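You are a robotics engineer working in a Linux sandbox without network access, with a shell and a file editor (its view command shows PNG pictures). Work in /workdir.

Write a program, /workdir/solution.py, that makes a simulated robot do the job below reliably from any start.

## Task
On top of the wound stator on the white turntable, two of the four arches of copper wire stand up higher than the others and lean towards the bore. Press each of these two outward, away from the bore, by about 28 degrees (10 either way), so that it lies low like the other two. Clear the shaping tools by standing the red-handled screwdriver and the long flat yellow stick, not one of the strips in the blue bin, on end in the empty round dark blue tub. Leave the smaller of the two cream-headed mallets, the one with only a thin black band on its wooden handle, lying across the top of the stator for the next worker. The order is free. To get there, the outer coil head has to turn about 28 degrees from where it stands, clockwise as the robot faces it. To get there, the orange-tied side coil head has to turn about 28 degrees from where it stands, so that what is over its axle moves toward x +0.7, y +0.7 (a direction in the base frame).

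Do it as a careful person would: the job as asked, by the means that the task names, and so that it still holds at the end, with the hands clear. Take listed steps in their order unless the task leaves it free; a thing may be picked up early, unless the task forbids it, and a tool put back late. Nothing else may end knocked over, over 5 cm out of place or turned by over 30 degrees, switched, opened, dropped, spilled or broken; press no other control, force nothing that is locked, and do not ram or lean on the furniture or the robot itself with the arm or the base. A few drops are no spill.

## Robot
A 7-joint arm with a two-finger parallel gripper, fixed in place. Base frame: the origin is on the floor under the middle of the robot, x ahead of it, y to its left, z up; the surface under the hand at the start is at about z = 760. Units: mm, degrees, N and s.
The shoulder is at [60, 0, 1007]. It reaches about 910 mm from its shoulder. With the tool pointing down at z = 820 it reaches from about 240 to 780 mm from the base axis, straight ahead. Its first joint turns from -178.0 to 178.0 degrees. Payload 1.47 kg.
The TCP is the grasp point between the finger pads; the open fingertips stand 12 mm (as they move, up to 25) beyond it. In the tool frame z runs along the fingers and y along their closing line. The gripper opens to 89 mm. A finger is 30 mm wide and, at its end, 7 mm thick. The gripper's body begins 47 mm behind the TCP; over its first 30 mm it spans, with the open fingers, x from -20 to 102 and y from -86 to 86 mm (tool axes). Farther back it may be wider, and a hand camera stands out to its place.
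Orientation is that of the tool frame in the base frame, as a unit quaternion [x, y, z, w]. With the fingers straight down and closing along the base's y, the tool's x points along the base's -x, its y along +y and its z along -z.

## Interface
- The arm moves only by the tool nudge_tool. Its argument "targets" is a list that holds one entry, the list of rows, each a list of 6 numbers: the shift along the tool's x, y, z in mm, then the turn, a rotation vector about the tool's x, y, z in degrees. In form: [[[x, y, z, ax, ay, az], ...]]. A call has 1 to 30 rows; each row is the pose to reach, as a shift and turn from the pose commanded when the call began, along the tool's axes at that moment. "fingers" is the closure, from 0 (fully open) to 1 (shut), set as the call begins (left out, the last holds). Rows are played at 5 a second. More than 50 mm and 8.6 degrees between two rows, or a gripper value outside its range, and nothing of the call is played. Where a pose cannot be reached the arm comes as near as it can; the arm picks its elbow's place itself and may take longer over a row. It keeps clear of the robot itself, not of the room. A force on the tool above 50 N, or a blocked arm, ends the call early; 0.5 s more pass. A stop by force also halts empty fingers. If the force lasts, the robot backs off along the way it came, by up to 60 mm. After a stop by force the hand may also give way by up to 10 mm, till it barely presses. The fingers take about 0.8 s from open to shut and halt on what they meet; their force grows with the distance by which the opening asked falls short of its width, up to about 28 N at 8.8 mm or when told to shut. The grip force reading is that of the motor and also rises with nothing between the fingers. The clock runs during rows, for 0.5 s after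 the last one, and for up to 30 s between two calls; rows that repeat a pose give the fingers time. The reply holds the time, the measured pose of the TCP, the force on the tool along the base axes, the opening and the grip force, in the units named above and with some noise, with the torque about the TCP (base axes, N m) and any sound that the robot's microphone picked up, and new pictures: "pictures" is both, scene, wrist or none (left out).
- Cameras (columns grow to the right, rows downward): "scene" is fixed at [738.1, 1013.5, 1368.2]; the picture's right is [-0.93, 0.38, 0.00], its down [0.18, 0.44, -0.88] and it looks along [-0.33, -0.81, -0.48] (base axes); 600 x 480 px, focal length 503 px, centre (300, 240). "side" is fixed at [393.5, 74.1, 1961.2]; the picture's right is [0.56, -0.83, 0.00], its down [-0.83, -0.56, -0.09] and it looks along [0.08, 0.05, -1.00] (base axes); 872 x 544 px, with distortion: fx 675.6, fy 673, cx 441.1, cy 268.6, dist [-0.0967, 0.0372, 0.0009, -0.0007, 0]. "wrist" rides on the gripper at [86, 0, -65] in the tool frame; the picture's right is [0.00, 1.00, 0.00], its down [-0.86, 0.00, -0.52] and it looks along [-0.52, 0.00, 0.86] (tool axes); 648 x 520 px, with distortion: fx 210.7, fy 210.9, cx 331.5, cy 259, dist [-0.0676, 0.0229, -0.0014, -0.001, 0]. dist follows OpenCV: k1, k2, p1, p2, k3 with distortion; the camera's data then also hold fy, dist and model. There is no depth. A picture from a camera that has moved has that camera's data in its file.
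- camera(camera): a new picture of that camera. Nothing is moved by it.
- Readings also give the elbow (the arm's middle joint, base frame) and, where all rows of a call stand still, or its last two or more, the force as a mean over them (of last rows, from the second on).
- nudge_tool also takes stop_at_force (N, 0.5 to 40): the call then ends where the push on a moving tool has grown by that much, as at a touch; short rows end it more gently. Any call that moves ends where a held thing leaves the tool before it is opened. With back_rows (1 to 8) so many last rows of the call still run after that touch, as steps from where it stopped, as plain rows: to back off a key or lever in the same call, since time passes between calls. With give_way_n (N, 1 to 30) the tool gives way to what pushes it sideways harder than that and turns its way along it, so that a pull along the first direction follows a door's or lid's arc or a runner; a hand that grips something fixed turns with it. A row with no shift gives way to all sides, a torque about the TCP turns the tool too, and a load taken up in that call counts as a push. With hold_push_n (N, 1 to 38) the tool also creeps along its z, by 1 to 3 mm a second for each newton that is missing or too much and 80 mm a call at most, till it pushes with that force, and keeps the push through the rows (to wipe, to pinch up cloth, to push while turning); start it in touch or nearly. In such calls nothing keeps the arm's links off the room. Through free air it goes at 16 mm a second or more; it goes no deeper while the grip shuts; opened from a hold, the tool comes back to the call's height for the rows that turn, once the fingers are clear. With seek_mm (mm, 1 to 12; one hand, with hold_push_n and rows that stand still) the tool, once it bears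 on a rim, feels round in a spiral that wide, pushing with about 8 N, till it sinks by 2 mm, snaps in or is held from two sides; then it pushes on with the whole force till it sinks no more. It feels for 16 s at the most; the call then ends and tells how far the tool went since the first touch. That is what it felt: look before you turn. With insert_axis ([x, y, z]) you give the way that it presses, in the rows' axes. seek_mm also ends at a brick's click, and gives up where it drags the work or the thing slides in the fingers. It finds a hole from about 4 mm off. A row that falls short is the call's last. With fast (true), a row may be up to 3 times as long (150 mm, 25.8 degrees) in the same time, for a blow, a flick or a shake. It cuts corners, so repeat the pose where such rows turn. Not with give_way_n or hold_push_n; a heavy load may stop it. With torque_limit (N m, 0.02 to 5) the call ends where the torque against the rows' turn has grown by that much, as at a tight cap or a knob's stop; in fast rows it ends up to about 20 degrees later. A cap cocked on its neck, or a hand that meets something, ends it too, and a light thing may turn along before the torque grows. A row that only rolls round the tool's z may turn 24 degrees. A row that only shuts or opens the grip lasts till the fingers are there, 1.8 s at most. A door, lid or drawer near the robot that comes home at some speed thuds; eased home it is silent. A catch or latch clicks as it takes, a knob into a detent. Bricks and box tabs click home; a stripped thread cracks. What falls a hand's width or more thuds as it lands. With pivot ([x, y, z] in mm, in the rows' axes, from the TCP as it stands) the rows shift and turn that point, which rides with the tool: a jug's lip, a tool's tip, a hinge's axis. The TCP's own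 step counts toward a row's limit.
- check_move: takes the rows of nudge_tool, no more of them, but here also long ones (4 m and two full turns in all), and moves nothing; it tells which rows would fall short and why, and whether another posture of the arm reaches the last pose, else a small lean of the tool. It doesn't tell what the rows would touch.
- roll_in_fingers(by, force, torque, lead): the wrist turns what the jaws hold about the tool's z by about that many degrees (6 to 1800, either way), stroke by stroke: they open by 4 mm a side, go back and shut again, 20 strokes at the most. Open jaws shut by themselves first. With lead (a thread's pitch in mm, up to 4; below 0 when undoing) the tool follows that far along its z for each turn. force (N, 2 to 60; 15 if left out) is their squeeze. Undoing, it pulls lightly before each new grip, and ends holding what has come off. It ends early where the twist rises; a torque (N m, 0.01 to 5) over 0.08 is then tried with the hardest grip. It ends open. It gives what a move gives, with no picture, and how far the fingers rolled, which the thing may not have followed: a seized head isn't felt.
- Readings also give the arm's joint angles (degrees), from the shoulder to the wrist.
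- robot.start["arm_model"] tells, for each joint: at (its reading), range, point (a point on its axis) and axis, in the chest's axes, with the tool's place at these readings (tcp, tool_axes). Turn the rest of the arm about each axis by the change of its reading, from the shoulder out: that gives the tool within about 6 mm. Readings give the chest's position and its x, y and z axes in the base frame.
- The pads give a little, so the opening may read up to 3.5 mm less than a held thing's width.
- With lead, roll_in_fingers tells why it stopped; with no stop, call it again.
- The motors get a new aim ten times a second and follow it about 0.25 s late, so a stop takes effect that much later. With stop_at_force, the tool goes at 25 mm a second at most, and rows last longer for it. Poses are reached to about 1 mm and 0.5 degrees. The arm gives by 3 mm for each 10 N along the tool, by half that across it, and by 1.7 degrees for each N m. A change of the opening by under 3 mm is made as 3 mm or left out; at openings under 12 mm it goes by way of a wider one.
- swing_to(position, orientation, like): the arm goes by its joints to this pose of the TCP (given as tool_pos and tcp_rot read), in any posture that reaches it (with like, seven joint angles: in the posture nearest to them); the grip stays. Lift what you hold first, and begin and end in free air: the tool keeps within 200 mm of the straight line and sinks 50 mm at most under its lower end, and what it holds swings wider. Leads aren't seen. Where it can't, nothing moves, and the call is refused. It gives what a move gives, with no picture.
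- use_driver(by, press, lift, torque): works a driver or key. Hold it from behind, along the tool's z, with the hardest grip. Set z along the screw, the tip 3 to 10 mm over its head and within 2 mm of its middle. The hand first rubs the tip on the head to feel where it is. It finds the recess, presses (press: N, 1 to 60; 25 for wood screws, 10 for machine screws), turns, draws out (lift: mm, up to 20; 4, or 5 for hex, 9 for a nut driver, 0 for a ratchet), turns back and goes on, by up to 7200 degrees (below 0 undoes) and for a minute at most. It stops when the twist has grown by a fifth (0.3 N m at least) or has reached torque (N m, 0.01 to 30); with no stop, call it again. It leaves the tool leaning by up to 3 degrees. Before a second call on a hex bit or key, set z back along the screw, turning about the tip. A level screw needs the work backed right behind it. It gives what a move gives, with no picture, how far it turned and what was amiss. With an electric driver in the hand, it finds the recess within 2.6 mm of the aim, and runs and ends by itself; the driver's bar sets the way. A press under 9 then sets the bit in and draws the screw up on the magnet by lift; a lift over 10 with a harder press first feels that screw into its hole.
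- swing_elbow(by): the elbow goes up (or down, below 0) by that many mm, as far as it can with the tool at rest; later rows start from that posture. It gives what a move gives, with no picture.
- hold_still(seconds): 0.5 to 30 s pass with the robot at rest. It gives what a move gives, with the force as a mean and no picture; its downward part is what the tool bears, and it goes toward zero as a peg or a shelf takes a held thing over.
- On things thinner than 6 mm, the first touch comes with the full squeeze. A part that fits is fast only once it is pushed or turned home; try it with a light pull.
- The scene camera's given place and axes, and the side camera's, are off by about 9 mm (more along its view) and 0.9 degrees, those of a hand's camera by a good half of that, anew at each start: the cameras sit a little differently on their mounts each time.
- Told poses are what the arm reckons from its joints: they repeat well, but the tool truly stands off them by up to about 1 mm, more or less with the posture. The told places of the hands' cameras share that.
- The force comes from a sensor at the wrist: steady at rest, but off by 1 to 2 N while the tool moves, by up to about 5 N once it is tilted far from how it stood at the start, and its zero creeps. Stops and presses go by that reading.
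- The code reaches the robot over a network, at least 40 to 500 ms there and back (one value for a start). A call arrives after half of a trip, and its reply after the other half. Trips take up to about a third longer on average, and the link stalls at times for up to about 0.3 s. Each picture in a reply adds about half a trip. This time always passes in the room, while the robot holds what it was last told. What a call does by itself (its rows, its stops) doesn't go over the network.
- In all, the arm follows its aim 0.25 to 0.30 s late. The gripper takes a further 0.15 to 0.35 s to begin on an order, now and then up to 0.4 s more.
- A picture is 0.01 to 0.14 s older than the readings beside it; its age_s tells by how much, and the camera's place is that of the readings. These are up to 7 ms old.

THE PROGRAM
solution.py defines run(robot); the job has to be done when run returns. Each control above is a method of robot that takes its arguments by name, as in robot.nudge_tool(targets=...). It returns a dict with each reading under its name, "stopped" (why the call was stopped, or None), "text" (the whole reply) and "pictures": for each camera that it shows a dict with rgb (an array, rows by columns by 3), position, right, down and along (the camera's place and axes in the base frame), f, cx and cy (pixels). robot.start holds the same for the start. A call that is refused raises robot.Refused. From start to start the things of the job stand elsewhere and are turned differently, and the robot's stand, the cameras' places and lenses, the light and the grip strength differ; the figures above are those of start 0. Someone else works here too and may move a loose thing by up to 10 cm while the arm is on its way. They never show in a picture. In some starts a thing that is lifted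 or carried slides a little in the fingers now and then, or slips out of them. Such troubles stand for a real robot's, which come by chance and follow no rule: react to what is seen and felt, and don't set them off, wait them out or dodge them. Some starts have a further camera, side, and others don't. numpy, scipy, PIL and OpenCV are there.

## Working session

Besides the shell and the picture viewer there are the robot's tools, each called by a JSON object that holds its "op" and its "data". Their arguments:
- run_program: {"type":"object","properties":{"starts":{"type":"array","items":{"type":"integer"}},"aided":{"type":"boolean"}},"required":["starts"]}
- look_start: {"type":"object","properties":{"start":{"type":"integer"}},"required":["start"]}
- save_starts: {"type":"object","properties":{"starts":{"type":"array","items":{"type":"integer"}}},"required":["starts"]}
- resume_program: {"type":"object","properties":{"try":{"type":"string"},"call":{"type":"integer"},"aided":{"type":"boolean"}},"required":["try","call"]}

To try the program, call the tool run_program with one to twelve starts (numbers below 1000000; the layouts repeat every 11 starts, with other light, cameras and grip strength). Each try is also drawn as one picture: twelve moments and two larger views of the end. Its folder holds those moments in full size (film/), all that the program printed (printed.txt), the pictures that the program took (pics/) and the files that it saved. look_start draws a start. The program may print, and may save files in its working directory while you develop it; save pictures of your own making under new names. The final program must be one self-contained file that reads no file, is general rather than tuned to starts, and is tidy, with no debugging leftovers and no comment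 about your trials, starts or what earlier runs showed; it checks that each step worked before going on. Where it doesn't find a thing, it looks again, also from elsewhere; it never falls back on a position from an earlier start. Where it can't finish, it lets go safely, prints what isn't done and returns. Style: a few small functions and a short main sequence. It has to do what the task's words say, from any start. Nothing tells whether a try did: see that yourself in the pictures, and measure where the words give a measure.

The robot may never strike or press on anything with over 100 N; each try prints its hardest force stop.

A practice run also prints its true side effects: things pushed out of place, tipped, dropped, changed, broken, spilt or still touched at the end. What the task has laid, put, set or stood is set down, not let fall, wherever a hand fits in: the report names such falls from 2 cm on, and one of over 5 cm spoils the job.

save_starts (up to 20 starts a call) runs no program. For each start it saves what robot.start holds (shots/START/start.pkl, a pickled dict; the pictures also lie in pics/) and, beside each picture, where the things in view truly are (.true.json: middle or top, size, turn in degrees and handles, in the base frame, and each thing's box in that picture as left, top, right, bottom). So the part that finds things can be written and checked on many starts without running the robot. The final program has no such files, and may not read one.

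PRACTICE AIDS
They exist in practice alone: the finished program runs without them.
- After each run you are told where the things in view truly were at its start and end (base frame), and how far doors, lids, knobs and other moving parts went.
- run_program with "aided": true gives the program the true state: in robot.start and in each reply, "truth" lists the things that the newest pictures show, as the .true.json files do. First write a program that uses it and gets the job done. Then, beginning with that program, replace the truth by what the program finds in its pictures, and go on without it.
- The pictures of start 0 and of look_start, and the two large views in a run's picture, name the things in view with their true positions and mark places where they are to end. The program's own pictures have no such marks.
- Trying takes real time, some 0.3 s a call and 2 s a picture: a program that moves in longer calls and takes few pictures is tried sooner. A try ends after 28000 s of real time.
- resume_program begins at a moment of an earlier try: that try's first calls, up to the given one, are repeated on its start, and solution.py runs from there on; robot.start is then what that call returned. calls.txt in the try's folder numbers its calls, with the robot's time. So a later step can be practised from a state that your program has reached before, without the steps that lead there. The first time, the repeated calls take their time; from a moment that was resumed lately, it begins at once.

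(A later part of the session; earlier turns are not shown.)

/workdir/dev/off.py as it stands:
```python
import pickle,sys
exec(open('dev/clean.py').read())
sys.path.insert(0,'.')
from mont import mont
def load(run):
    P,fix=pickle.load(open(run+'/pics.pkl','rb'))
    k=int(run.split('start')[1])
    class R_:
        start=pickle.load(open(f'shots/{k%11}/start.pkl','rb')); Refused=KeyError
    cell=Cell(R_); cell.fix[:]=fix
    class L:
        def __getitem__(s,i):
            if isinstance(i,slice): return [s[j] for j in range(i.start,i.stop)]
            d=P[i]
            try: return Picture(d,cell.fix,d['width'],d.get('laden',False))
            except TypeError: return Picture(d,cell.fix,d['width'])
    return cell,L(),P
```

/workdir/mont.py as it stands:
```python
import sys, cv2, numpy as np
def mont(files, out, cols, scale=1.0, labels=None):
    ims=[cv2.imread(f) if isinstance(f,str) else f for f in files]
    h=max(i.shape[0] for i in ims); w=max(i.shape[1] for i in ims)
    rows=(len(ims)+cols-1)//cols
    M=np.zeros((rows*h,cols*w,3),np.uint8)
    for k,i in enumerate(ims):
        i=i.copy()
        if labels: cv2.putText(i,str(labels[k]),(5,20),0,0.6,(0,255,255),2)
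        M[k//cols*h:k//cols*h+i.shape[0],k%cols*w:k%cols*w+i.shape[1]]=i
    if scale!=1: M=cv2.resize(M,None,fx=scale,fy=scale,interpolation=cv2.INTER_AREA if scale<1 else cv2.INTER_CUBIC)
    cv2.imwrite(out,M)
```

```bash
cd /workdir; cat dev/p4_job.py
```

```text
# ---------------------------------------------------------------- pressing the coil heads

def find_stator(cell):
    pictures = locate(cell, STATOR)
    centre = cell.seen[STATOR].p
    cell.mark(STATOR, [[*level(centre, HIGH_CREST), 83], [*level(centre, BENCH + 24), 102]])
    return pictures


def touch_arch(cell, angle, radius, across):
    """Lowers the shut fingers onto an arch, their long side along the bearing `across`."""
    point = level(cell.seen[STATOR].p + radius * heading(angle), HIGH_CREST + FINGERTIP + 14)
    travel(cell, Pose(point, tilted(heading(across) * (np.sign(heading(across) @ point) or 1), 0)))
    cell.arm.touch(LOW_CREST + FINGERTIP - 14)


def leave_arch(arm, angle):
    arm.slide(UP * 15 - 6 * heading(angle))
    arm.slide(UP * (HIGH_CREST + FINGERTIP + 25 - arm.p[2]))


def arch_height(cell, angle, across):
    """The height of an arch where it lies when it is low."""
    touch_arch(cell, angle, 58, across)
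    height = cell.arm.p[2] - FINGERTIP
    leave_arch(cell.arm, angle)
    if height < LOW_CREST - 12:
        raise Trouble("no coil head is felt")
    return height


def press_arch(cell, angle, radius, height):
    """Presses an arch down and outward, along the arc that it turns on, to a height."""
    touch_arch(cell, angle, radius, angle)
    for _ in range(12):
        if cell.arm.p[2] < height + FINGERTIP or cell.arm.slide(3 * (0.7 * heading(angle) - UP)):
            break
    leave_arch(cell.arm, angle)


def press_coil_heads(cell):
    """Presses the outer arch, and then the side arch that it overlaps, to the height of the low ones."""
    above = find_stator(cell)
    if cell.high_side is None:
        pictures = stator_views(cell, cell.seen[STATOR].p)
        calibrate(cell.album + above + pictures)
        cell.seen[STATOR] = spot_in(pictures, STATOR, cell.seen[STATOR].p, 40)
        cell.high_side = raised_side(cell.scan(pictures), cell.seen[STATOR].p)
        cell.album += above
    outer, side = cell.high_side - 51, cell.high_side + 39
    cell.arm.grip(0)
    low = arch_height(cell, outer + 180, outer)
    arches = [(outer, 50, low), (side, 44, low - 1.5)]
    for _ in range(2):
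        for arch in arches:
            press_arch(cell, *arch)
        arches = [(angle, 50, height - 1) for angle, _, height in arches if arch_height(cell, angle, side) > low + 5]
    if arches:
        raise Trouble("a coil head still stands high")


# ---------------------------------------------------------------- taking and letting go

Grasp = namedtuple("Grasp", "pose joints width key")


def find_lying(cell, shape):
    """Finds a thing on the bench, and the clutter round it."""
    cell.scan(locate(cell, shape))
    spot = cell.seen[shape]
    ends = spot.p + np.outer(shape.ends, spot.axis)
    cell.seen[shape] = spot._replace(p=spot.p + UP * max(BENCH + 2 - ends[:, 2].min(), 0))
    cell.forget(string(*ends, shape.girth + 3))


def grasps(cell, shape, along, width, tilts):
    """Scored ways to take a lying thing at a place along its axis, with the fingertips down on the bench."""
    spot, arm = cell.seen[shape], cell.arm
    point, toward = spot.p + along * spot.axis, unit(spot.axis * FLAT)
    for side, tilt in itertools.product((1, -1), tilts):
        R = tilted(side * toward, side * tilt)
        z = BENCH + (FINGERTIP + 1) * -R[2, 2] + 15 * abs(R[2, 0])
        pose = Pose(point + R[:, 2] * (z - point[2]) / R[2, 2], R)
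        joints = arm.posture(pose)
        if joints is None or arm.margin(arm.solve(raised(pose, 60), joints)) < 5:
            continue
        room, key = cell.room_at(joints, width + 22), (shape.name, along, side, tilt)
        if room > -3:
            score = min(room, 12) + min(arm.margin(joints), 20) / 4 - 15 * abs(R[:, 2] @ spot.axis)
            yield score - 3 * cell.tried.count(key), Grasp(pose, joints, width, key)


def best_grasp(cell, shape, along, width, tilts):
    options = list(grasps(cell, shape, along, width, tilts))
    if not options:
        raise Trouble(f"the hand has no room to take the {shape.name}")
    return max(options, key=lambda option: option[0])[1]


def in_hand(pose, spot, along):
    """A place along a lying thing's axis, in the tool axes of a grasp that has centred it."""
    return pose.R.T @ (spot.p + along * spot.axis - pose.p) * [1, 0, 1]


def check_grip(cell, grasp):
    if abs(cell.arm.width - grasp.width) > 4.5:
        raise Trouble("the thing is not in the fingers")


def pick_up(cell, shape, grasp):
    """Takes a thing, and returns the pose at which the fingers shut."""
    arm, spot = cell.arm, cell.seen[shape]
    cell.tried.append(grasp.key)
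    arm.grip(grasp.width + 22)
    hover = raised(grasp.pose, 60)
    travel(cell, hover, arm.solve(hover, grasp.joints))
    if not still_there(cell, shape, cell.snap(), (14, 6)):
        raise Trouble(f"the {shape.name} has been moved")
    arm.land(grasp.pose.p[2], 4)
    arm.slide(UP * 2)
    arm.grip(0)
    check_grip(cell, grasp)
    cell.taken_from = Pose(arm.p, arm.R)
    cell.load = string(*(in_hand(cell.taken_from, spot, end) for end in shape.ends), shape.girth)
    arm.slide(UP * 10, step=4)
    arm.slide(UP * 55)
    check_grip(cell, grasp)
    return cell.taken_from


def let_go(cell):
    cell.arm.grip(cell.arm.width + 22)
    cell.load, cell.taken_from = np.zeros((0, 4)), None


def put_down(cell, pose):
    """Sets what the hand holds down at a pose, or below the hand if that cannot be reached, and lifts the hand."""
    arm = cell.arm
    if pose is not None and arm.width > 3:
        with contextlib.suppress(Trouble):
            arm.slide(UP * np.clip(1000 - arm.p[2], 0, 110))
            travel(cell, raised(pose, 40))
        for _ in range(4):
            if arm.touch(max(arm.p[2] - 100, BENCH + 10), step=4.0):
                break
    let_go(cell)
    arm.slide(UP * np.clip(1050 - arm.p[2], 0, 110))


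# ---------------------------------------------------------------- standing the tools in the tub

# A stance: where along its axis a tool is taken, how wide it is there, where its foot is, how far from the tub's
# middle the foot is set, how the tool leans toward the rim, and the turns about its own axis in which it may stand.
Stance = namedtuple("Stance", "along width foot offset lean spins")
STANCES = {
    SCREWDRIVER: [Stance(68, 6, -43, 24, 0, range(0, 360, 30))],
    STICK: [Stance(-40, 18.5, 72.5, 37.5, 6, (0, 180)), Stance(38, 17, -72.5, 37, 6, (0, 180))],
}


def standing(pictures, tub, shape):
    """Columns along a tool that stands in the tub, or None. Every way for it to stand is tried on the pictures."""
    disc = grid(np.zeros(3), 48, 4).reshape(-1, 3)
    feet = disc[(spread(disc) < 42) & (disc % 8 == 0).all(1)] + level(tub, TUB_FLOOR)
    axes = disc[spread(disc) < TUB_MOUTH] + level(tub, TUB_RIM) - feet[:, None]
    axes /= np.linalg.norm(axes, axis=2, keepdims=True)
    best, colour = (0.3, None), shape.parts[0][0]
    for foot in {stance.foot for stance in STANCES[shape]}:
        like, clear = np.mean([picture.shows(colour, feet[:, None] + abs(along - foot) * axes)
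                               for picture in pictures for along in np.linspace(*shape.coloured, 8)], 0)
        scores = like / np.maximum(clear, 0.5)
        i, j = np.unravel_index(scores.argmax(), scores.shape)
        if scores[i, j] > best[0]:
            best = scores[i, j], string(feet[i], feet[i] + np.ptp(shape.ends) * axes[i, j], shape.girth)
    return best[1]


def tools_in_tub(cell):
    """Finds the tub, and tells which tools stand in it."""
    pictures = locate(cell, TUB)
    tub = cell.seen[TUB].p
    cell.mark(TUB, [[*tub, TUB_RADIUS]])
    for shape in STANCES:
        cell.known.pop(shape, None)
        columns = standing(pictures, tub, shape)
        if columns is not None:
            cell.mark(shape, columns)
    cell.scan(pictures)
    return [shape for shape in STANCES if shape in cell.known]


def upright_pose(cell, shape, stance, held, least_room):
    """The best pose, posture and lean direction for standing a tool that is taken in the pose `held`, or None."""
    arm, spot, tub = cell.arm, cell.seen[shape], cell.seen[TUB].p
    foot = in_hand(held, spot, stance.foot)
    axis = unit(in_hand(held, spot, stance.along) - foot)
    erect = np.array([np.cross([0, 1, 0], axis), [0, 1, 0], axis])
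    others = np.vstack([np.zeros((0, 4))] + [cell.known[other] for other in STANCES if other in cell.known])
    hand, body, options = hand_balls(stance.width + 22), string(foot, foot + 140 * axis, shape.girth), []
    for angle, spin in itertools.product(range(0, 360, 15), stance.spins):
        R = turn(heading(angle + 90), stance.lean) @ turn(UP, angle + spin) @ erect
        pose = Pose(level(tub + stance.offset * heading(angle), TUB_FLOOR) - R @ foot, R)
        room = min(cell.room(placed(hand, pose)), gap(placed(body, pose), others))
        if room > least_room and spread(pose.p - 250 * R[:, 2]) < 620:
            options.append((min(room, 14) + 3 * R[:, 2] @ unit(tub * FLAT), pose, heading(angle)))
    for _, pose, toward in sorted(options, key=lambda option: -option[0])[:60]:
        joints = arm.posture(pose)
        hover = None if joints is None else arm.solve(raised(pose, 110), joints)
        if min(arm.margin(joints), arm.margin(hover)) > 10 + least_room and np.abs(hover - joints).max() < 35:
            if len(cell.load) or cell.room_at(joints, stance.width + 22) > least_room:
                return pose, hover, toward
    return None


def plan_standing(cell, shape):
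    """The best stance and grasp from which a tool can be stood in the tub, or None."""
    options = [(score, stance, grasp) for stance in STANCES[shape] for score, grasp in grasps(
        cell, shape, stance.along, stance.width, np.sign(stance.foot) * np.array([0, 10, 20, 30]))]
    for room, (_, stance, grasp) in itertools.product((7, 2), sorted(options, key=lambda option: -option[0])):
        if upright_pose(cell, shape, stance, grasp.pose, room):
            return stance, grasp
    return None


def turn_round(cell, shape):
    """Lays a tool down again, turned about its middle so that the hand has room to take it by its end."""
    spot, grasp = cell.seen[shape], best_grasp(cell, shape, 0, 2 * shape.girth + 2, (0,))
    for R in sorted((turn(UP, angle) for angle in range(45, 360, 45)), key=lambda R: -(spot.p * FLAT) @ R @ spot.axis):
        cell.seen[shape] = spot._replace(axis=R @ spot.axis)
        joints = cell.arm.posture(Pose(grasp.pose.p, R @ grasp.pose.R))
        free = cell.room(string(*(spot.p + UP * 12 + np.outer(shape.ends, R @ spot.axis)), shape.girth)) > 0
        fits = free and joints is not None and cell.room_at(joints, grasp.width + 22) > 0 and plan_standing(cell, shape)
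        cell.seen[shape] = spot
        if fits:
            held = pick_up(cell, shape, grasp)
            return put_down(cell, Pose(held.p, R @ held.R))


def carry_over_tub(cell, shape, stance, held):
    """Looks at the tub once more and brings the tool upright over it; returns its pose and the way it is to lean."""
    tub = cell.seen[TUB].p
    aside = heading(bearing(tub) + 90)
    aside *= np.sign(aside @ (tub - cell.seen[STATOR].p))
    if not still_there(cell, TUB, view(cell, tub + 90 * aside, 260), 6):
        tools_in_tub(cell)
    plan = upright_pose(cell, shape, stance, held, -2)
    if plan is None:
        raise Trouble("the tub cannot be reached")
    pose, joints, toward = plan
    travel(cell, Pose(pose.p + UP * 110 - 8 * toward, pose.R), joints)
    return pose, toward


def stand_tool(cell, shape):
    arm = cell.arm
    if shape in tools_in_tub(cell):
        return
    find_lying(cell, shape)
    plan = plan_standing(cell, shape)
    if plan is None:
        turn_round(cell, shape)
        raise Trouble(f"the hand has no room to take the {shape.name} to the tub")
    stance, grasp = plan
    pose, toward = carry_over_tub(cell, shape, stance, pick_up(cell, shape, grasp))
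    check_grip(cell, grasp)
    arm.land(pose.p[2], 12)
    arm.slide(UP * 1.5)
    arm.slide((pose.p - arm.p) * FLAT, step=3)
    arm.touch(arm.p[2] - 6, arm.p[2] - 1.5, step=1.0)
    let_go(cell)
    arm.slide(turn(np.cross(UP, toward), stance.lean) @ UP * 75 - 15 * arm.R[:, 2])
    if shape not in tools_in_tub(cell):
        raise Trouble(f"the {shape.name} does not stand in the tub")


# ---------------------------------------------------------------- laying the mallet

BALANCE, MALLET_SLOPE, HANDLE_DEPTH = -35, 3, 10


def mallet_on_stator(cell):
    pictures = find_stator(cell)
    centre = cell.seen[STATOR].p
    spot = spot_in(pictures, MALLET._replace(height=LOW_CREST + HANDLE_DEPTH), centre, 60)
    balanced = spread(spot.p + BALANCE * spot.axis - centre) < 35
    return spot.score > 0.8 * MALLET.least and balanced and abs(spot.p[2] - LOW_CREST) < 35


def lying_pose(cell, held):
    """The pose that lays the mallet level across the stator, in the dips between its arches."""
    arm, spot = cell.arm, cell.seen[MALLET]
    rest = in_hand(held, spot, BALANCE + 10)
    levelled = turn(unit(np.cross(spot.axis, UP)), MALLET_SLOPE) @ held.R
    options = []
    for angle in (cell.high_side or 0) - 6 + np.arange(0, 360, 90):
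        R = turn(UP, angle - bearing(spot.axis)) @ levelled
        pose = Pose(level(cell.seen[STATOR].p, LOW_CREST + HANDLE_DEPTH) - R @ rest, R)
        joints = arm.posture(pose)
        if arm.margin(joints) > 12:
            options.append((np.abs(joints - arm.joints).max(), pose))
    if not options:
        raise Trouble("the stator cannot be reached")
    return min(options, key=lambda option: option[0])[1]


def lay_mallet(cell):
    arm = cell.arm
    if mallet_on_stator(cell):
        return
    find_lying(cell, MALLET)
    grasp = best_grasp(cell, MALLET, BALANCE, 25, (0, 12, -12))
    held = pick_up(cell, MALLET, grasp)
    for _ in range(3):
        pose = lying_pose(cell, held)
        travel(cell, raised(pose, 70))
        if still_there(cell, STATOR, cell.snap(), 14):
            break
        find_stator(cell)
    else:
        raise Trouble("the stator does not stay put")
    check_grip(cell, grasp)
    arm.land(pose.p[2], 18)
    let_go(cell)
    arm.slide(UP * 70)
    if not mallet_on_stator(cell):
        raise Trouble("the mallet does not lie on the stator")


# ---------------------------------------------------------------- the job

def look_round(cell):
    cell.album += survey(cell, (-35, 0, 35), 560)
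    calibrate(cell.album)


def persist(cell, step, *things):
    """Tries a step a few times, putting back what the hand holds in between; returns why it never worked."""
    for _ in range(5):
        try:
            return step(cell, *things)
        except Exception as trouble:
            reason = str(trouble) or "an unknown fault"
        with contextlib.suppress(cell.arm.robot.Refused):
            put_down(cell, cell.taken_from)
    return reason


def run(robot):
    cell = Cell(robot)
    steps = [("looking over the bench", look_round), ("pressing the coil heads down", press_coil_heads),
             ("standing the screwdriver in the tub", stand_tool, SCREWDRIVER),
             ("standing the stick in the tub", stand_tool, STICK), ("laying the mallet on the stator", lay_mallet)]
    for name, *step in steps:
        reason = persist(cell, *step)
        if reason:
            print(f"Not done: {name} ({reason}).")
```

```bash
cd /workdir; cat dev/p3_room.py; cat dev/p9_log.py; cat lg.sh; cat pm.py; cat sub.py
```

```text
# ---------------------------------------------------------------- keeping clear

def hand_balls(opening):
    """Balls (x, y, z, radius) in tool axes that cover the camera, the gripper and the wrist."""
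    balls = [(93, 0, -82, 21), (60, 0, -108, 12), (-43, 0, -100, 26), (0, 0, -180, 42), (0, 0, -230, 45)]
    for side in (-1, 1):
        balls += [(0, side * (opening / 2 + 2), -8, 14), (0, side * (40 + 0.4 * opening), -48, 13),
                  (4, side * 26, -66, 27), (4, side * 26, -100, 29), (0, side * 12, -130, 40)]
    return np.array(balls, float)


def string(start, end, radius):
    """A row of balls, or of upright columns, between two points."""
    return np.column_stack([np.linspace(start, end, 12), np.full(12, radius)])


def placed(balls, pose):
    return np.column_stack([pose.p + balls[:, :3] @ pose.R.T, balls[:, 3]])


def gap(balls, columns):
    """The least distance from balls to upright columns (x, y, top, radius)."""
    away = balls[:, None, :3] - columns[:, :3]
    side, over = spread(away) - columns[:, 3], away[..., 2]
    distance = np.hypot(side.clip(0), over.clip(0)) + np.maximum(side, over).clip(None, 0)
    return (distance - balls[:, 3:]).min(initial=np.inf)


class Cell:
    """The arm, and what is known of the things round it."""

    def __init__(self, robot):
        self.arm = Arm(robot)
        self.fix = np.zeros(6)
        self.album = [Picture(robot.start["pictures"]["wrist"], self.fix, self.arm.width)]
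        self.seen, self.known, self.tried = {}, {}, []
        self.clutter, self.load = np.zeros((0, 4)), np.zeros((0, 4))
        self.taken_from = self.high_side = None

    def snap(self):
        self.arm.play(np.zeros((1, 3)), pictures="wrist")
        return Picture(self.arm.reply["pictures"]["wrist"], self.fix, self.arm.width, len(self.load) > 0)

    def scan(self, pictures):
        """Notes as clutter what two stereo pairs see standing on the bench, and returns all their points."""
        clouds = [stereo(a, b) for a, b in itertools.combinations(pictures, 2)]
        cells, votes = np.unique(np.vstack([np.unique(cloud // 8, axis=0) for cloud in clouds]),
                                 axis=0, return_counts=True)
        tops = np.insert(cells[votes > 1] * 8 + 4, 3, 3, axis=1)
        tops = np.vstack([self.clutter, tops[(tops[:, 2] > BENCH + 20) & (spread(tops) < 1050)]])
        tops = tops[np.argsort(-tops[:, 2])]
        self.clutter = tops[np.unique(tops[:, :2], axis=0, return_index=True)[1]]
        for columns in self.known.values():
            self.forget(columns)
        return np.vstack(clouds)

    def forget(self, columns):
        """Drops the clutter that belongs to a thing which is known better."""
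        apart = spread(self.clutter[:, None] - columns) - columns[:, 3]
        self.clutter = self.clutter[(apart > 16).all(1)]

    def mark(self, shape, columns):
        self.known[shape] = np.array(columns, float)
        self.forget(self.known[shape])

    def room(self, balls):
        """The least distance from balls to the bench and to all that stands on it."""
        return gap(balls, np.vstack([[0, 0, BENCH - 6, 5000], self.clutter, *self.known.values()]))

    def room_at(self, joints, opening=None):
        """The room that the forearm, the hand and its load have in a posture."""
        pose, points, axes = self.arm.chain(joints)
        forearm = string(points[4], points[4] - 250 * axes[4], 58)[::3]
        hand = hand_balls(self.arm.width if opening is None else opening)
        return self.room(np.vstack([forearm, placed(np.vstack([hand, self.load]), pose)]))


def lifted(arm, joints, height):
    """The posture that has the tool straight above its place, as near to a height as it can come."""
    pose = arm.chain(joints)[0]
    tries = (arm.solve(raised(pose, rise), joints) for rise in np.arange(height - pose.p[2], 20, -50))
    return next((higher for higher in tries if arm.margin(higher) > 8 and np.abs(higher - joints).max() < 70), joints)


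def route(arm, first, last, height):
    """Postures by which the wrist turns evenly while the tool goes round the base, no lower than a height."""
    ends = np.array([arm.chain(joints)[0].p for joints in (first, last)])
    count = int(np.ceil(np.abs((last - first) / [60, 45, 60, 45, 45, 45, 120]).max()))
    stops = [first]
    for share in np.linspace(0, 1, count + 1)[1:-1]:
        reach, angle, z = (np.interp(share, (0, 1), pair) for pair in (spread(ends), bearing(ends), ends[:, 2]))
        seed = first + share * (last - first)
        tries = (arm.solve(Pose(level((reach + extra) * heading(angle), max(z, height)), None), seed)
                 for extra in (0, -50, 50, -100, 100, -150))
        stops.append(next((joints for joints in tries if arm.margin(joints) > 3), seed))
    return stops + [last]


def travel(cell, pose, goal=None):
    """Goes to a pose: straight up as far as needed to keep clear, across, and straight down."""
    arm, options = cell.arm, []
    goal = arm.posture(pose) if goal is None else goal
    if goal is None:
        raise Trouble("a place is out of reach")
    for height in BENCH + np.arange(0, 541, 60):
        stops = route(arm, lifted(arm, arm.joints, height), lifted(arm, goal, height), height)
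        passed = [joints for a, b in zip(stops, stops[1:]) for joints in np.linspace(a, b, 10)]
        options.append((min(map(cell.room_at, passed)), stops))
        if options[-1][0] > 20:
            break
    room, stops = max(options, key=lambda option: option[0])
    if room < 0:
        raise Trouble("there is no clear way")
    if stops[0] is not arm.joints:
        arm.slide(arm.chain(stops[0])[0].p - arm.chain(arm.joints)[0].p, 25)
    for joints in stops[1:]:
        arm.swing(pose if joints is goal else arm.chain(joints)[0], joints)
    if stops[-1] is not goal:
        arm.glide(pose)


# ---------------------------------------------------------------- looking

def view(cell, point, distance, yaw=0, tilt=31):
    """A picture with the camera aimed at a point; it stands farther off, or at a slant, where the arm needs that."""
    for slant, back in itertools.product((0, -10, 10, -20, 20, -30, 30), (0, 50, 100)):
        R = turn(heading(bearing(point) - 90), slant) @ tilted(heading(bearing(point) + yaw), tilt)
        pose = Pose(point - R @ (LENS_AT + (distance + back) * LENS_ALONG), R)
        joints = cell.arm.posture(pose)
        if cell.arm.margin(joints) > 12 and cell.room_at(joints) > 25:
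            travel(cell, pose, joints)
            return cell.snap()
    raise Trouble("a place cannot be looked at")


def survey(cell, bearings, distance):
    return [view(cell, level(500 * heading(angle), BENCH), distance, -0.4 * angle) for angle in bearings]


def close_views(cell, point, z):
    """Three pictures from above and round a point."""
    middle = level(point * min(1, 680 / spread(point)), BENCH)
    tilt = np.interp(spread(point), (330, 540), (8, 31))
    return [view(cell, middle + 55 * heading(bearing(middle) + angle), z - BENCH, 0, tilt) for angle in (180, 60, -60)]


def stator_views(cell, point):
    slants = (230, -90, 11), (200, 0, 11), (200, 90, 11), (200, 0, 51), (190, 0, 31)
    return [view(cell, level(point, COILS), *slant) for slant in slants]


def locate(cell, shape):
    """Finds a thing afresh from close by, and returns the pictures. Failing that, it surveys the bench anew."""
    shunned = []
    if not len(cell.load) and cell.arm.width < OPENING - 5:
        cell.arm.grip(OPENING)
    for attempt in range(4):
        if attempt % 2:
            cell.album = survey(cell, (55, 20, -15, -50) if attempt == 1 else (-70, -35, 0, 35, 70), 480)
        if attempt or shape not in cell.seen:
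            cell.seen[shape] = search(cell.album, shape, 300 * heading(0), 750, shunned, step=4.0)
        guess = cell.seen[shape].p
        pictures = close_views(cell, guess, 1260 if shape is STATOR else 1160)
        spot = spot_in(pictures, shape, guess, 130)
        if spot.score > shape.least and abs(spot.p[2] - shape.height) < 20:
            cell.seen[shape] = spot
            return pictures
        if attempt:
            shunned.append(guess)
    raise Trouble(f"the {shape.name} is not to be seen")


def still_there(cell, shape, picture, slack):
    """Whether a picture shows a thing where it was found, within a slack along and across its axis."""
    before = cell.seen[shape]
    now = fit([picture], shape, before)
    off = np.abs((now.p - before.p) @ np.transpose([before.axis, np.cross(UP, before.axis)]))
    return now.score > 0.22 and (off < slack).all() and now.axis @ before.axis > 0.99




import pickle, time, sys as _sys
_A, _PICS, _TRUTH = [], [], {}
def _fmt(x):
    if isinstance(x, Spot): return f"Spot({x.p.round(1).tolist()} yaw {bearing(x.axis):.0f} sl {np.degrees(np.arcsin(x.axis[2])):.1f} s {x.score:.2f})"
    if isinstance(x, Shape): return x.name.split()[-1]
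    if isinstance(x, Pose): return f"Pose({x.p.round().astype(int).tolist()} g{np.degrees(np.arccos(np.clip(-x.R[2,2],-1,1))):.0f} az{bearing(x.R[:,2]):.0f} camz{x.R[2,0]:.1f})"
    if isinstance(x, Grasp): return f"Grasp({x.key[1:]} {x.joints.round().astype(int).tolist()})"
    if isinstance(x, Stance): return f"foot{x.foot}"
    if isinstance(x, np.ndarray): return str(x.round(1).tolist()) if x.size < 8 else f"{x[0].round().tolist()}..{x[-1].round().tolist()}"
    if isinstance(x, (list, tuple)): return '[' + ' '.join(map(_fmt, x)) + ']'
    if isinstance(x, Picture): return f"#{x.number}"
    if isinstance(x, (Cell, Arm)): return ''
    if isinstance(x, float): return f"{x:.1f}"
    return str(x)
def _log(*x):
    r = _A[0].reply if _A else {}
    with open('log.txt', 'a') as f: print(r.get('t'), *x, file=f)
def _state():
    r = _A[0].reply; return f"| p {r['tool_pos']} F {r['ft_force']} w {r['gripper_width']}"
def _wrap(owner, name, state=False):
    f = owner[name] if isinstance(owner, dict) else getattr(owner, name)
    def g(*a, **k):
        try: out = f(*a, **k)
        except Exception as e:
            _log('!!', name, _fmt(a), repr(e), _state(), '' if isinstance(e, Trouble) else __import__('traceback').format_exc()); raise
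        _log(name, _fmt(a), '->', _fmt(out), _state() if state else ''); return out
    owner.__setitem__(name, g) if isinstance(owner, dict) else setattr(owner, name, g)
_read = Arm.read
def _guard(self, reply):
    if not _A: _A.append(self)
    out = _read(self, reply)
    if reply['t'] > 750: raise KeyboardInterrupt('watchdog')
    if out: _log('  stop:', str(reply['stopped'])[:60], _state()) if 'touch' not in _sys._getframe(3).f_code.co_name else None
    for t in reply.get('truth') or []: _TRUTH[t['name']] = t
    return out
Arm.read = _guard
_pinit = Picture.__init__
def _pic(self, data, fix, opening, laden=False):
    _pinit(self, data, fix, opening, laden); self.number = len(_PICS); _PICS.append(dict(data, width=opening, laden=laden, truth=list(_TRUTH.values())))
Picture.__init__ = _pic
_swing = Arm.swing
def _sw(self, pose, joints):
    try: _swing(self, pose, joints)
    except Exception as e: _log('!! swing', _fmt(pose), _fmt(joints), 'from', _fmt(self.joints), repr(e)); raise
    if np.abs(self.joints - joints).max() > 20: _log('  swing off', _fmt(joints), _fmt(self.joints))
Arm.swing = _sw
_glide = Arm.glide
def _gl(self, pose):
    _glide(self, pose)
    if _sys._getframe(1).f_code.co_name == 'swing': _log('  refused swing, glided', _fmt(pose), _fmt(self.joints))
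Arm.glide = _gl
_fit = fit
def fit(pictures, shape, spot):
    out = _fit(pictures, shape, spot)
    if len(pictures) == 1: _log('  glance', _fmt(pictures), _fmt(out), 'off', round(float(spread(out.p - spot.p)), 1))
    return out
for _n in ('spot_in', 'raised_side', 'plan_standing', 'lying_pose', 'mallet_on_stator', 'tools_in_tub', 'standing'): _wrap(globals(), _n)
for _n in ('arch_height', 'press_arch', 'pick_up', 'carry_over_tub', 'let_go', 'put_down', 'turn_round', 'stand_tool', 'lay_mallet', 'press_coil_heads'): _wrap(globals(), _n, True)
_wrap(Arm, 'land', True)
_letgo = let_go
def let_go(cell):
    if len(cell.load):
        pic = cell.snap()
        _log('  before letting go', _fmt(pic), _fmt(cell.arm.joints), 'room', round(cell.room(placed(hand_balls(cell.arm.width + 22), cell.arm))))
    _letgo(cell)
    _log('  after letting go', _fmt(cell.snap()))
_run = run
def run(robot):
    try: _run(robot)
    finally:
        _log('cpu', round(time.process_time()), 'fix', _FIX[0].round(1)); pickle.dump((_PICS, _FIX[0]), open('pics.pkl', 'wb'))
_FIX = []
_cinit = Cell.__init__
def _ci(self, robot): _cinit(self, robot); _FIX.append(self.fix)
Cell.__init__ = _ci
for r in "$@"; do echo "== $r"; grep -v "arch_height\|press_arch\| standing \|let_go \[\|raised_side" runs/$r/log.txt | sed 's/np.int64//g; s/Spot//g; s/ F \[[^]]*\]//' | cut -c1-175; done
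import pickle,sys
from mont import mont
ims=[];lab=[]
for a in sys.argv[3:]:
    r,ids=a.split(':'); P,fix=pickle.load(open(f'runs/{r}/pics.pkl','rb'))
    for i in ids.split(','): ims.append(P[int(i)]['rgb'][...,::-1].copy()); lab.append(r[4:]+' #'+i)
mont(ims,'v/h.png',int(sys.argv[1]),float(sys.argv[2]),lab)
def sub(f,a,b,n=1):
    f='dev/'+{'0':'p0_head','1':'p1_arm2','2':'p2_eye','3':'p3_room','4':'p4_job','9':'p9_log'}[f]+'.py'
    s=open(f).read(); assert s.count(a)>=1,(f,a); open(f,'w').write(s.replace(a,b) if n==0 else s.replace(a,b,n))
def between(f,a,b,new):
    f='dev/'+{'0':'p0_head','1':'p1_arm2','2':'p2_eye','3':'p3_room','4':'p4_job','9':'p9_log'}[f]+'.py'
    s=open(f).read(); i=s.index(a); j=len(s) if b is None else s.index(b,i); open(f,'w').write(s[:i]+new+s[j:])
```

```bash
cd /workdir; cat dev/p2_eye.py; ls runs
```

```text
# ---------------------------------------------------------------- pictures and depth

# Each colour is ln(red / green) and ln(green / blue), then how far each of the two may stray.
COLOURS = {
    "red": (0.75, 0.05, 0.40, 0.17), "steel": (0.08, 0.03, 0.20, 0.17), "yellow": (0.20, 0.72, 0.27, 0.32),
    "wood": (0.30, 0.33, 0.22, 0.18), "cream": (0.10, 0.22, 0.18, 0.20), "copper": (0.72, 0.20, 0.36, 0.28),
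    "navy": (-0.11, -0.42, 0.20, 0.26),
}


class Picture:
    """A wrist picture. `fix` is the camera's mounting error (shift and turn), shared by all pictures."""

    def __init__(self, data, fix, opening, laden=False):
        self.rgb, self.lens, self.fix, self.maps = np.asarray(data["rgb"], np.uint8), data, fix, {}
        self.told = Pose(np.array(data["position"]), np.column_stack([data["right"], data["down"], data["along"]]))
        rows, columns = np.indices(self.rgb.shape[:2])
        u, v = np.abs(columns - data["cx"]) / data["f"], (rows - data["cy"]) / data["fy"]
        fingers = (u > opening / 230 - 0.05) & (v > opening / 500 + 0.55 * (u - 0.2 - opening / 200).clip(0))
        self.clear = np.float32(~fingers & (v < 0.66) & (u >= 0.17 * laden))

    @property
    def pose(self):
        return Pose(self.told.p + self.told.R @ self.fix[:3], self.told.R @ turn(self.fix[3:], 1))

    def sample(self, image, points):
        """The values of a picture-sized image at the places where these points show."""
        lens, (at, R) = self.lens, self.pose
        seen = np.atleast_2d(((points - at) @ R).T).T.reshape(-1, points.shape[-2], 3)
        x, y = (np.clip(seen[..., k] / np.maximum(seen[..., 2], 1e-3), -9, 9) for k in (0, 1))
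        k1, k2, p1, p2, k3 = lens["dist"]
        r2 = x * x + y * y
        scale = 1 + r2 * (k1 + r2 * (k2 + r2 * k3))
        u = (x * scale + 2 * p1 * x * y + p2 * (r2 + 2 * x * x)) * lens["f"] + lens["cx"]
        v = (y * scale + p1 * (r2 + 2 * y * y) + 2 * p2 * x * y) * lens["fy"] + lens["cy"]
        values = cv2.remap(image, np.float32(u), np.float32(v), cv2.INTER_CUBIC)
        return values.reshape(points.shape[:-1] + image.shape[2:])

    def shows(self, colour, points):
        """How well each point has a colour (0 to 1), and whether it is in clear view."""
        if colour not in self.maps:
            light = np.log(cv2.GaussianBlur(np.float32(self.rgb), (0, 0), 0.7) + 8)
            off = (light[..., :2] - light[..., 1:] - COLOURS[colour][:2]) / COLOURS[colour][2:]
            self.maps[colour] = np.float32(np.dstack([self.clear / (1 + (off ** 2).sum(-1) ** 3), self.clear]))
        return np.moveaxis(self.sample(self.maps[colour], points), -1, 0)

    def texture(self, points):
        """The picture resampled at a grid of points, with its shadows lifted, and the part in clear view."""
        return np.uint8(255 * (self.sample(self.rgb, points) / 255) ** 0.6), self.sample(self.clear, points) > 0.99


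def landmarks(picture):
    """Features of the picture laid flat on the bench: places, turns and descriptors."""
    step = (picture.pose.p[2] - BENCH) / 300
    points = grid(level(picture.pose.p, BENCH), 450 * step, step)
    image, clear = picture.texture(points)
    keys, codes = cv2.SIFT_create(1500, contrastThreshold=0.02).detectAndCompute(
        cv2.cvtColor(image, cv2.COLOR_RGB2GRAY), cv2.erode(np.uint8(clear), np.ones((9, 9))))
    places = points[0, 0] + step * np.array([[key.pt[0] - 0.25, key.pt[1] - 0.25, 0] for key in keys]).reshape(-1, 3)
    return places, np.array([key.angle for key in keys]), codes


def shared_rays(pictures):
    """For each pair of pictures, the rays of the features that both show, in the cameras' own axes."""
    marked = [(picture, *landmarks(picture)) for picture in pictures]
    for (a, at_a, turn_a, codes_a), (b, at_b, turn_b, codes_b) in itertools.combinations(marked, 2):
        if min(len(at_a), len(at_b)) < 10 or np.linalg.norm(a.pose.p - b.pose.p) < 40:
            continue
        i, j = np.array([(best.queryIdx, best.trainIdx) for best, second in cv2.BFMatcher().knnMatch(
            codes_a, codes_b, k=2) if best.distance < 0.75 * second.distance], int).reshape(-1, 2).T
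        alike = (spread(at_a[i] - at_b[j]) < 60) & (np.abs(wrap(turn_a[i] - turn_b[j])) < 25)
        yield a, b, (at_a[i[alike]] - a.pose.p) @ a.pose.R, (at_b[j[alike]] - b.pose.p) @ b.pose.R


def calibrate(pictures):
    """Sets the camera's mounting error so that the rays of shared features meet."""
    pairs, fix = list(shared_rays(pictures)), pictures[0].fix

    def misses(guess):
        fix[:] = guess
        errors = [guess / [12, 12, 12, 1, 1, 1]]
        for a, b, rays_a, rays_b in pairs:
            base = unit(b.pose.p - a.pose.p)
            u, v = (rays @ view.pose.R.T / np.linalg.norm(rays, axis=1)[:, None]
                    for view, rays in ((a, rays_a), (b, rays_b)))
            errors.append(a.lens["f"] * (np.cross(u, v) @ base) / np.sqrt(2.02 - (u @ base) ** 2 - (v @ base) ** 2))
        return np.concatenate(errors)

    for scale in (3, 0.5):
        fix[:] = least_squares(misses, fix.copy(), loss="cauchy", f_scale=scale).x


def stereo(a, b, focal=190):
    """The points in space that two pictures from above agree on."""
    base = b.pose.p - a.pose.p
    right = unit(base)
    down = unit(np.cross(-UP, right))
    u, v = np.meshgrid(np.arange(-440, 300) / focal, np.arange(-280, 280) / focal)
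    rays = u[..., None] * right + v[..., None] * down + np.cross(right, down)
    (image_a, clear_a), (image_b, clear_b) = a.texture(a.pose.p + rays), b.texture(b.pose.p + rays)
    shift = cv2.StereoSGBM_create(8, 144, 5, 600, 4800, 1, 31, 15, 120, 1).compute(image_a, image_b) / 16
    rows, columns = np.nonzero((shift > 8) & clear_a)
    shift = shift[rows, columns]
    points = a.pose.p + rays[rows, columns] * (focal * np.linalg.norm(base) / shift)[:, None]
    return points[clear_b[rows, np.int32(columns - shift)] & (points[:, 2] > BENCH) & (points[:, 2] < HIGH_CREST + 20)]


# ---------------------------------------------------------------- finding things

# A shape: its middle's height, the least score that counts as seeing it, where along its axis it ends, where it has
# its main colour, its half thickness, and its parts (each a colour, a share in the score and an outline).
Shape = namedtuple("Shape", "name height least ends coloured girth parts")
Spot = namedtuple("Spot", "p axis score")


def bar(outline, start=-np.inf, end=np.inf):
    """The signed distance from a stretch of a flat shape, given as (place along its axis, half width) pairs."""
    along, half = np.array(outline, float).T
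    return lambda x, y: np.where((x < start) | (x > end), np.inf, np.max(
        [along[0] - x, x - along[-1], np.abs(y) - np.interp(x, along, half)], 0))


def ring(inner, outer):
    return lambda x, y: np.maximum(inner - np.hypot(x, y), np.hypot(x, y) - outer)


HANDLE = (-43, 8), (-39, 11.5), (-15, 12), (18, 11), (30, 8.5), (39, 9.5), (43, 7)
BLADE = (-72.5, 3), (-65, 9.5), (50, 8.3), (62, 5.5), (72.5, 0.5)
STATOR = Shape("wound stator", COILS, 0.4, (-72, 72), None, None, (("copper", 1.0, ring(47, 72)),))
TUB = Shape("dark blue tub", TUB_RIM, 0.4, (-50, 50), None, None, (("navy", 1.0, ring(25, TUB_RADIUS)),))
SCREWDRIVER = Shape("red screwdriver", BENCH + 12, 0.55, (-43, 112), (-35, 35), 11, (
    ("red", 0.4, bar(HANDLE, end=-10)), ("red", 0.4, bar(HANDLE, start=-10)),
    ("steel", 0.2, bar([(47, 2.7), (112, 2.7)]))))
STICK = Shape("yellow stick", BENCH + 7, 0.62, (-72.5, 72.5), (-55, 55), 8, (
    ("yellow", 0.35, bar(BLADE, end=-48)), ("yellow", 0.3, bar(BLADE, -48, 48)), ("yellow", 0.35, bar(BLADE, 48))))
MALLET = Shape("small mallet", BENCH + 18, 0.55, (-145, 145), None, 26, (
    ("cream", 0.4, bar([(-145, 24), (-139, 30), (-113, 30), (-107, 24)])),
    ("wood", 0.3, bar([(-105, 9.5), (-30, 12.5), (50, 15.3)], end=40)),
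    ("wood", 0.3, bar([(0, 15.3), (145, 14.8)], 40))))


def stencil(distance):
    """Weights that add up a shape's inside and take off a band round it."""
    inside, band = np.clip(-distance / 3, 0, 1), np.clip(distance / 3, 0, 1) * (distance < 9)
    return inside / inside.sum() - band / band.sum()


def contrast(pictures, colour, points, weights):
    """How much better the points of positive weight have a colour than those of negative weight."""
    like, clear = np.mean([picture.shows(colour, points) for picture in pictures], 0)
    return sum(like[side] @ weights[side] / max(clear[side] @ np.abs(weights[side]), 0.3)
               for side in (weights > 0, weights < 0))


def joint(shape, scores):
    """One score from those of a shape's parts; it is low unless all parts are there."""
    return np.prod([(0.05 + 0.95 * np.maximum(score, -0.04)) ** part[1] for part, score in zip(shape.parts, scores)], 0)


def search(pictures, shape, centre, half, shunned=(), step=3.0):
    """The place and turn near a centre where a shape fits best, roughly. Nearer pictures count more."""
    points = grid(level(centre, shape.height), half + shape.ends[1], step)
    allowed = np.all([spread(points) < 900, points[..., 0] > 100, spread(points - centre) < half]
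                     + [spread(points - place) > 60 for place in shunned], 0)
    nearness = np.array([(500 / np.linalg.norm(points - picture.pose.p, axis=2)) ** 4 for picture in pictures])
    patch, maps, best = grid(np.zeros(3), step * (shape.ends[1] // step + 5), step), {}, Spot(centre, heading(0), 0)
    for colour in {part[0] for part in shape.parts}:
        like, clear = np.sum([picture.shows(colour, points) * near for picture, near in zip(pictures, nearness)], 0)
        maps[colour] = np.float32(like / np.maximum(clear, 0.01))
    for angle in [0] if shape in (STATOR, TUB) else range(0, 360, 5):
        x, y = patch @ heading(angle), patch @ heading(angle + 90)
        scores = allowed * joint(shape, [cv2.filter2D(maps[colour], -1, stencil(distance(x, y)))
                                         for colour, _, distance in shape.parts])
        if scores.max() > best.score:
            best = Spot(points.reshape(-1, 3)[scores.argmax()], heading(angle), scores.max())
    return best


def flat_score(pictures, shape):
    """A function that tells how well a shape fits the pictures at a place and with an axis."""
    x, y, _ = grid(np.zeros(3), shape.ends[1] + 10, 1.5).reshape(-1, 3).T
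    parts = [(colour, stencil(distance(x, y))) for colour, _, distance in shape.parts]
    parts = [(colour, np.column_stack([x, y])[weights != 0], weights[weights != 0]) for colour, weights in parts]
    return lambda p, axis: joint(shape, [contrast(pictures, colour, p + xy @ [axis, unit(np.cross(UP, axis))], weights)
                                         for colour, xy, weights in parts])


def tub_score(pictures):
    """The same for the tub, whose outline is its rim on the far side and its foot on the near side."""
    offsets = np.repeat([-5, -3, -1, 1, 3, 5], 90)
    outward = heading(np.tile(np.arange(0, 360, 4.0), 6))
    weights = -np.sign(offsets) / (offsets > 0).sum()

    def score(picture, p):
        near = outward @ (picture.pose.p - p) > TUB_RADIUS
        points = p + outward * (TUB_RADIUS - TUB_TAPER * near + offsets)[:, None] - np.outer(near, UP) * (TUB_RIM - BENCH)
        return contrast([picture], "navy", points, weights)

    return lambda p, axis: np.mean([score(picture, p) for picture in pictures])


def fit(pictures, shape, spot):
    """Refines a spot. Two or more pictures also give a long thing's height and slope."""
    score = tub_score(pictures) if shape is TUB else flat_score(pictures, shape)
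    count = 2 if shape in (STATOR, TUB) else 5 if len(pictures) > 1 else 3

    def moved(change):
        x, y, swing, rise, slope = np.r_[change, np.zeros(5 - count)]
        return spot.p + [x, y, rise], unit(turn(UP, swing) @ spot.axis + UP * np.radians(slope))

    simplex = np.vstack([np.zeros(count), 3 * np.eye(count)]) - 3 / (count + 1)
    best = minimize(lambda change: -score(*moved(change)), np.zeros(count), method="Nelder-Mead",
                    options=dict(initial_simplex=simplex, xatol=0.1, fatol=1e-4, maxfev=500))
    return Spot(*moved(best.x), -best.fun)


def spot_in(pictures, shape, centre, half):
    """Searches and refines, trying a long thing either way round."""
    rough = search(pictures, shape, centre, half)
    ways = (1, -1) if shape in (SCREWDRIVER, STICK) else (1,)
    return max((fit(pictures, shape, rough._replace(axis=way * rough.axis)) for way in ways), key=lambda s: s.score)


def raised_side(points, centre):
    """The bearing toward which the ring of coil heads stands highest; it lies between the two raised arches."""
    points = points[(np.abs(spread(points - centre) - 47) < 15) & (points[:, 2] > COILS - 10)]
    sectors = np.round(bearing(points - centre) / 15) % 24
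    crests = np.array([(15 * k, min(np.percentile(points[sectors == k, 2], 85), LOW_CREST + 8))
                       for k in range(24) if (sectors == k).sum() > 30])
    if len(crests) < 18:
        raise Trouble("the coil heads are not seen well enough")
    slope = np.linalg.lstsq(heading(crests[:, 0]) + UP, crests[:, 1], rcond=None)[0]
    if spread(slope) < 2.5:
        raise Trouble("no coil heads are seen to stand high")
    return bearing(slope)


002_start0
003_start1
003_start3
003_start6
004_start0
005_start0
006_start1
007_start0
008_start0
008_start3
008_start5
009_start3
010_start0
010_start1
010_start2
011_start2
011_start4
011_start7
012_start2
013_start0
013_start2
013_start4
014_start1
014_start10
014_start3
014_start5
014_start6
014_start7
014_start8
014_start9
015_start1
015_start3
015_start5
015_start7
015_start8
015_start9
```

```bash
cd /workdir; sh lg.sh 015_start1 | tail -40; python dev/t_hand.py 015_start1 015_start7 015_start9 015_start3 015_start5 015_start8; cat dev/t_hand.py
```

```text
175.4   glance [#19] ([454.2, 375.4, 845.0] yaw 0 sl 0.0 s 0.79) off 0.2
185.5 carry_over_tub [ screwdriver foot-43 Pose([293, 410, 790] g10 az57 camz0.2)] -> [Pose([426, 387, 876] g84 az30 camz-1.0) [-0.5, 0.9, 0.0]] | p [429.7, 380.5, 985.9] w 6.
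193.4 land [ 875.8 12] -> None | p [430.8, 380.8, 876.3] w 6.4
198.3   before letting go #20 [51.8, 15.2, 5.5, 147.1, -151.0, 69.6, -10.0] room 16
201.2   after letting go #21
217.1 spot_in [[#22 #23 #24] tub [454.0, 375.6, 845.0] 130] -> ([454.1, 376.2, 845.0] yaw 0 sl 0.0 s 0.62) 
217.1 tools_in_tub [] -> [screwdriver] 
217.1 stand_tool [ screwdriver] -> None | p [473.4, 333.8, 1059.9] w 88.7
225.3 spot_in [[#25 #26 #27] tub [454.1, 376.2, 845.0] 130] -> ([453.9, 375.9, 845.0] yaw 0 sl 0.0 s 0.63) 
225.3 tools_in_tub [] -> [screwdriver] 
236.9 spot_in [[#28 #29 #30] stick [485.5, 541.5, 767.0] 130] -> ([487.2, 537.3, 769.9] yaw 95 sl 4.7 s 0.95) 
236.9 plan_standing [ stick] -> [foot72.5 Grasp((-40, 1, np.float64(10.0)) [47, 43, 0, 87, 11, 44, -55])] 
246.0   glance [#31] ([487.5, 537.2, 769.9] yaw 95 sl 4.7 s 0.99) off 0.4
251.4 land [ 787.2 4] -> None | p [491.2, 494.2, 786.8] w 40.9
257.5 pick_up [ stick Grasp((-40, 1, np.float64(10.0)) [47, 43, 0, 87, 11, 44, -55])] -> Pose([491, 494, 789] g10 az94 camz0.2) | p [490.3, 493.7, 854.3] w 18.8
263.3   glance [#32] ([454.4, 376.1, 845.0] yaw 0 sl 0.0 s 0.79) off 0.6
269.8 carry_over_tub [ stick foot72.5 Pose([491, 494, 789] g10 az94 camz0.2)] -> [Pose([392, 340, 875] g91 az30 camz-1.0) [-0.9, -0.5, 0.0]] | p [398.8, 343.5, 985.3] w 18.8
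277.6 land [ 875.4 12] -> None | p [398.7, 344.1, 875.5] w 18.8
282.5   before letting go #33 [59.3, 14.3, 1.3, 158.2, -149.1, 84.4, -4.2] room 7
285.6   after letting go #34
303.0 spot_in [[#35 #36 #37] tub [453.9, 375.9, 845.0] 130] -> ([453.7, 375.5, 845.0] yaw 0 sl 0.0 s 0.50) 
303.0 tools_in_tub [] -> [screwdriver stick] 
303.0 stand_tool [ stick] -> None | p [474.0, 334.6, 1059.3] w 88.7
313.1 spot_in [[#38 #39 #40] stator [469.3, 146.1, 968.0] 130] -> ([472.7, 146.8, 968.0] yaw 0 sl 0.0 s 0.80) 
313.1 spot_in [[#38 #39 #40] mallet [472.7, 146.8, 968.0] 60] -> ([475.1, 98.1, 972.8] yaw 47 sl -12.7 s 0.17) 
313.1 mallet_on_stator [] -> False 
324.9 spot_in [[#41 #42 #43] mallet [521.0, -55.0, 778.0] 130] -> ([518.2, -56.7, 782.5] yaw -155 sl -5.3 s 0.86) 
335.7   glance [#44] ([515.4, -57.7, 782.5] yaw -155 sl -5.3 s 0.81) off 3.0
341.1 land [ 785.0 4] -> None | p [549.7, -41.3, 783.7] w 47.6
347.4 pick_up [ mallet Grasp((-35, 1, 0) [-5, 20, 0, 124, 0, 36, 150])] -> Pose([550, -42, 786] g0 az-14 camz-0.0) | p [550.0, -42.1, 850.7] w 25.5
347.4 lying_pose [ Pose([550, -42, 786] g0 az-14 camz-0.0)] -> Pose([472, 157, 987] g3 az-84 camz0.0) 
352.8   glance [#45] ([472.7, 148.4, 968.0] yaw 0 sl 0.0 s 0.64) off 1.7
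360.4 land [ 986.6 18] -> None | p [472.7, 156.9, 991.9] w 25.5
361.3   before letting go #46 [20.1, -5.6, 2.0, 118.9, -2.7, 67.4, 110.9] room -7
364.2   after letting go #47
376.3 spot_in [[#48 #49 #50] stator [472.7, 146.8, 968.0] 130] -> ([472.6, 147.0, 968.0] yaw 0 sl 0.0 s 0.68) 
376.3 spot_in [[#48 #49 #50] mallet [472.6, 147.0, 968.0] 60] -> ([473.7, 121.1, 988.2] yaw -88 sl -1.9 s 0.71) 
376.3 mallet_on_stator [] -> True 
376.3 lay_mallet [] -> None | p [509.3, 108.4, 1161.6] w 88.7
376.3 cpu 46 fix [ 0.6 -3.5  4.8 -0.1 -0.8  0. ]
015_start1 screw g84 az30 camz-1.0 dz 0.5 [31.0, -1.0, 26.0] [32.0, 1.0, 25.0] rad 25 z 842 tilt 92 [32.0, 1.0, 28.0] rad 24 z 841 tilt 90
015_start1 stick g91 az30 camz-1.0 dz 0.1 [37.0, -1.0, 26.0] [39.0, 1.0, 25.0] rad 45 z 836 tilt 95 [61.0, 2.0, 57.0] rad 13 z 815 tilt 136
015_start7 screw g92 az-0 camz1.0 dz -0.1 [-34.0, 0.0, 17.0] [-34.0, 0.0, 17.0] rad 22 z 842 tilt 90 [-35.0, 0.0, 17.0] rad 22 z 841 tilt 90
015_start7 stick g81 az15 camz1.0 dz 0.5 [-39.0, -0.0, 36.0] [-39.0, -1.0, 36.0] rad 45 z 836 tilt 95 [-54.0, 4.0, 70.0] rad 12 z 816 tilt 136
015_start9 screw g94 az-45 camz1.0 dz -0.2 [-34.0, 0.0, 16.0] [-34.0, -1.0, 17.0] rad 24 z 842 tilt 92 [-35.0, -1.0, 20.0] rad 21 z 841 tilt 90
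015_start9 stick g81 az-0 camz-1.0 dz -0.6 [39.0, 1.0, 35.0] [38.0, -0.0, 35.0] rad 40 z 836 tilt 95 [38.0, -6.0, 34.0] rad 42 z 836 tilt 96
015_start3 screw g92 az-45 camz1.0 dz 0.0 [-35.0, 0.0, 15.0] [-34.0, 1.0, 17.0] rad 22 z 842 tilt 89 [-35.0, 1.0, 18.0] rad 23 z 841 tilt 90
015_start3 stick g100 az-60 camz1.0 dz -4.1 [-36.0, 0.0, 19.0] [-36.0, 1.0, 20.0] rad 43 z 836 tilt 97 [-36.0, 1.0, 20.0] rad 43 z 836 tilt 97
015_start5 screw g64 az30 camz-0.9 dz 0.6 [28.0, -1.0, 41.0] [29.0, -0.0, 41.0] rad 25 z 842 tilt 92 [29.0, -0.0, 43.0] rad 27 z 841 tilt 90
015_start5 stick g103 az-15 camz1.0 dz -0.9 [-40.0, 0.0, 16.0] [-39.0, -0.0, 16.0] rad 44 z 836 tilt 97 [-39.0, -0.0, 16.0] rad 44 z 836 tilt 98
015_start8 screw g83 az-45 camz1.0 dz -0.6 [-31.0, 1.0, 25.0] [-32.0, -1.0, 26.0] rad 23 z 842 tilt 92 [-33.0, -1.0, 28.0] rad 25 z 841 tilt 90
015_start8 stick g92 az-60 camz1.0 dz -6.5 [-39.0, 0.0, 26.0] [-34.0, -0.0, 27.0] rad 43 z 836 tilt 97 [-34.0, -0.0, 27.0] rad 43 z 836 tilt 97
exec(open('dev/off.py').read())
import re
for run in sys.argv[1:]:
    cell,L,P=load('runs/'+run); log=open(f'runs/{run}/log.txt').read()
    for m in re.finditer(r'carry_over_tub \[ (\w+) .*?-> \[Pose\(\[(.*?)\] (g\d+ \S+ \S+)\) \[(.*?)\].*?\n.*?land \[ (\S+).*?p \[(.*?)\].*?\n(?:.*glance.*\n)?.*before letting go #(\d+)',log):
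        name,n=m[1],int(m[7]); tw=np.array(eval(m[4])); out=[]
        for k in (n-1,n,n+1):
            T={t['name']:t for t in P[k]['truth']}; t=[v for kk,v in T.items() if kk.startswith('yellow slot' if name=='stick' else 'red screw')][0]
            pic=L[k]; cam=pic.told; Rc=np.column_stack([[0,1,0],[-0.855,0,-0.518],LENS_ALONG]); R=cam.R@Rc.T; p=cam.p-R@LENS_AT
            mid=np.array(t['centre']); tub=np.array(T['dark blue tub']['centre'])
            out.append((R.T@(mid-p)).round().tolist())
            if k>=n: out.append(f"rad {(mid-tub)@tw:.0f} z {mid[2]:.0f} tilt {t.get('tilt')}")
        print(run,name[:5],m[3],'dz',round(eval(m[6])[2]-float(m[5]),1),*out)
```

```bash
cd /workdir; python pm.py 2 1.2 015_start1:33,34 015_start7:33,34; ls runs/015_start1 runs/015_start1/film
```

```text
runs/015_start1:
calls.txt
film
film.png
log.txt
pics
pics.pkl
printed.txt
solution.py

runs/015_start1/film:
00_0s.png
01_23s.png
02_53s.png
03_78s.png
04_94s.png
05_118s.png
06_140s.png
07_175s.png
08_207s.png
09_259s.png
10_306s.png
11_376s.png
```

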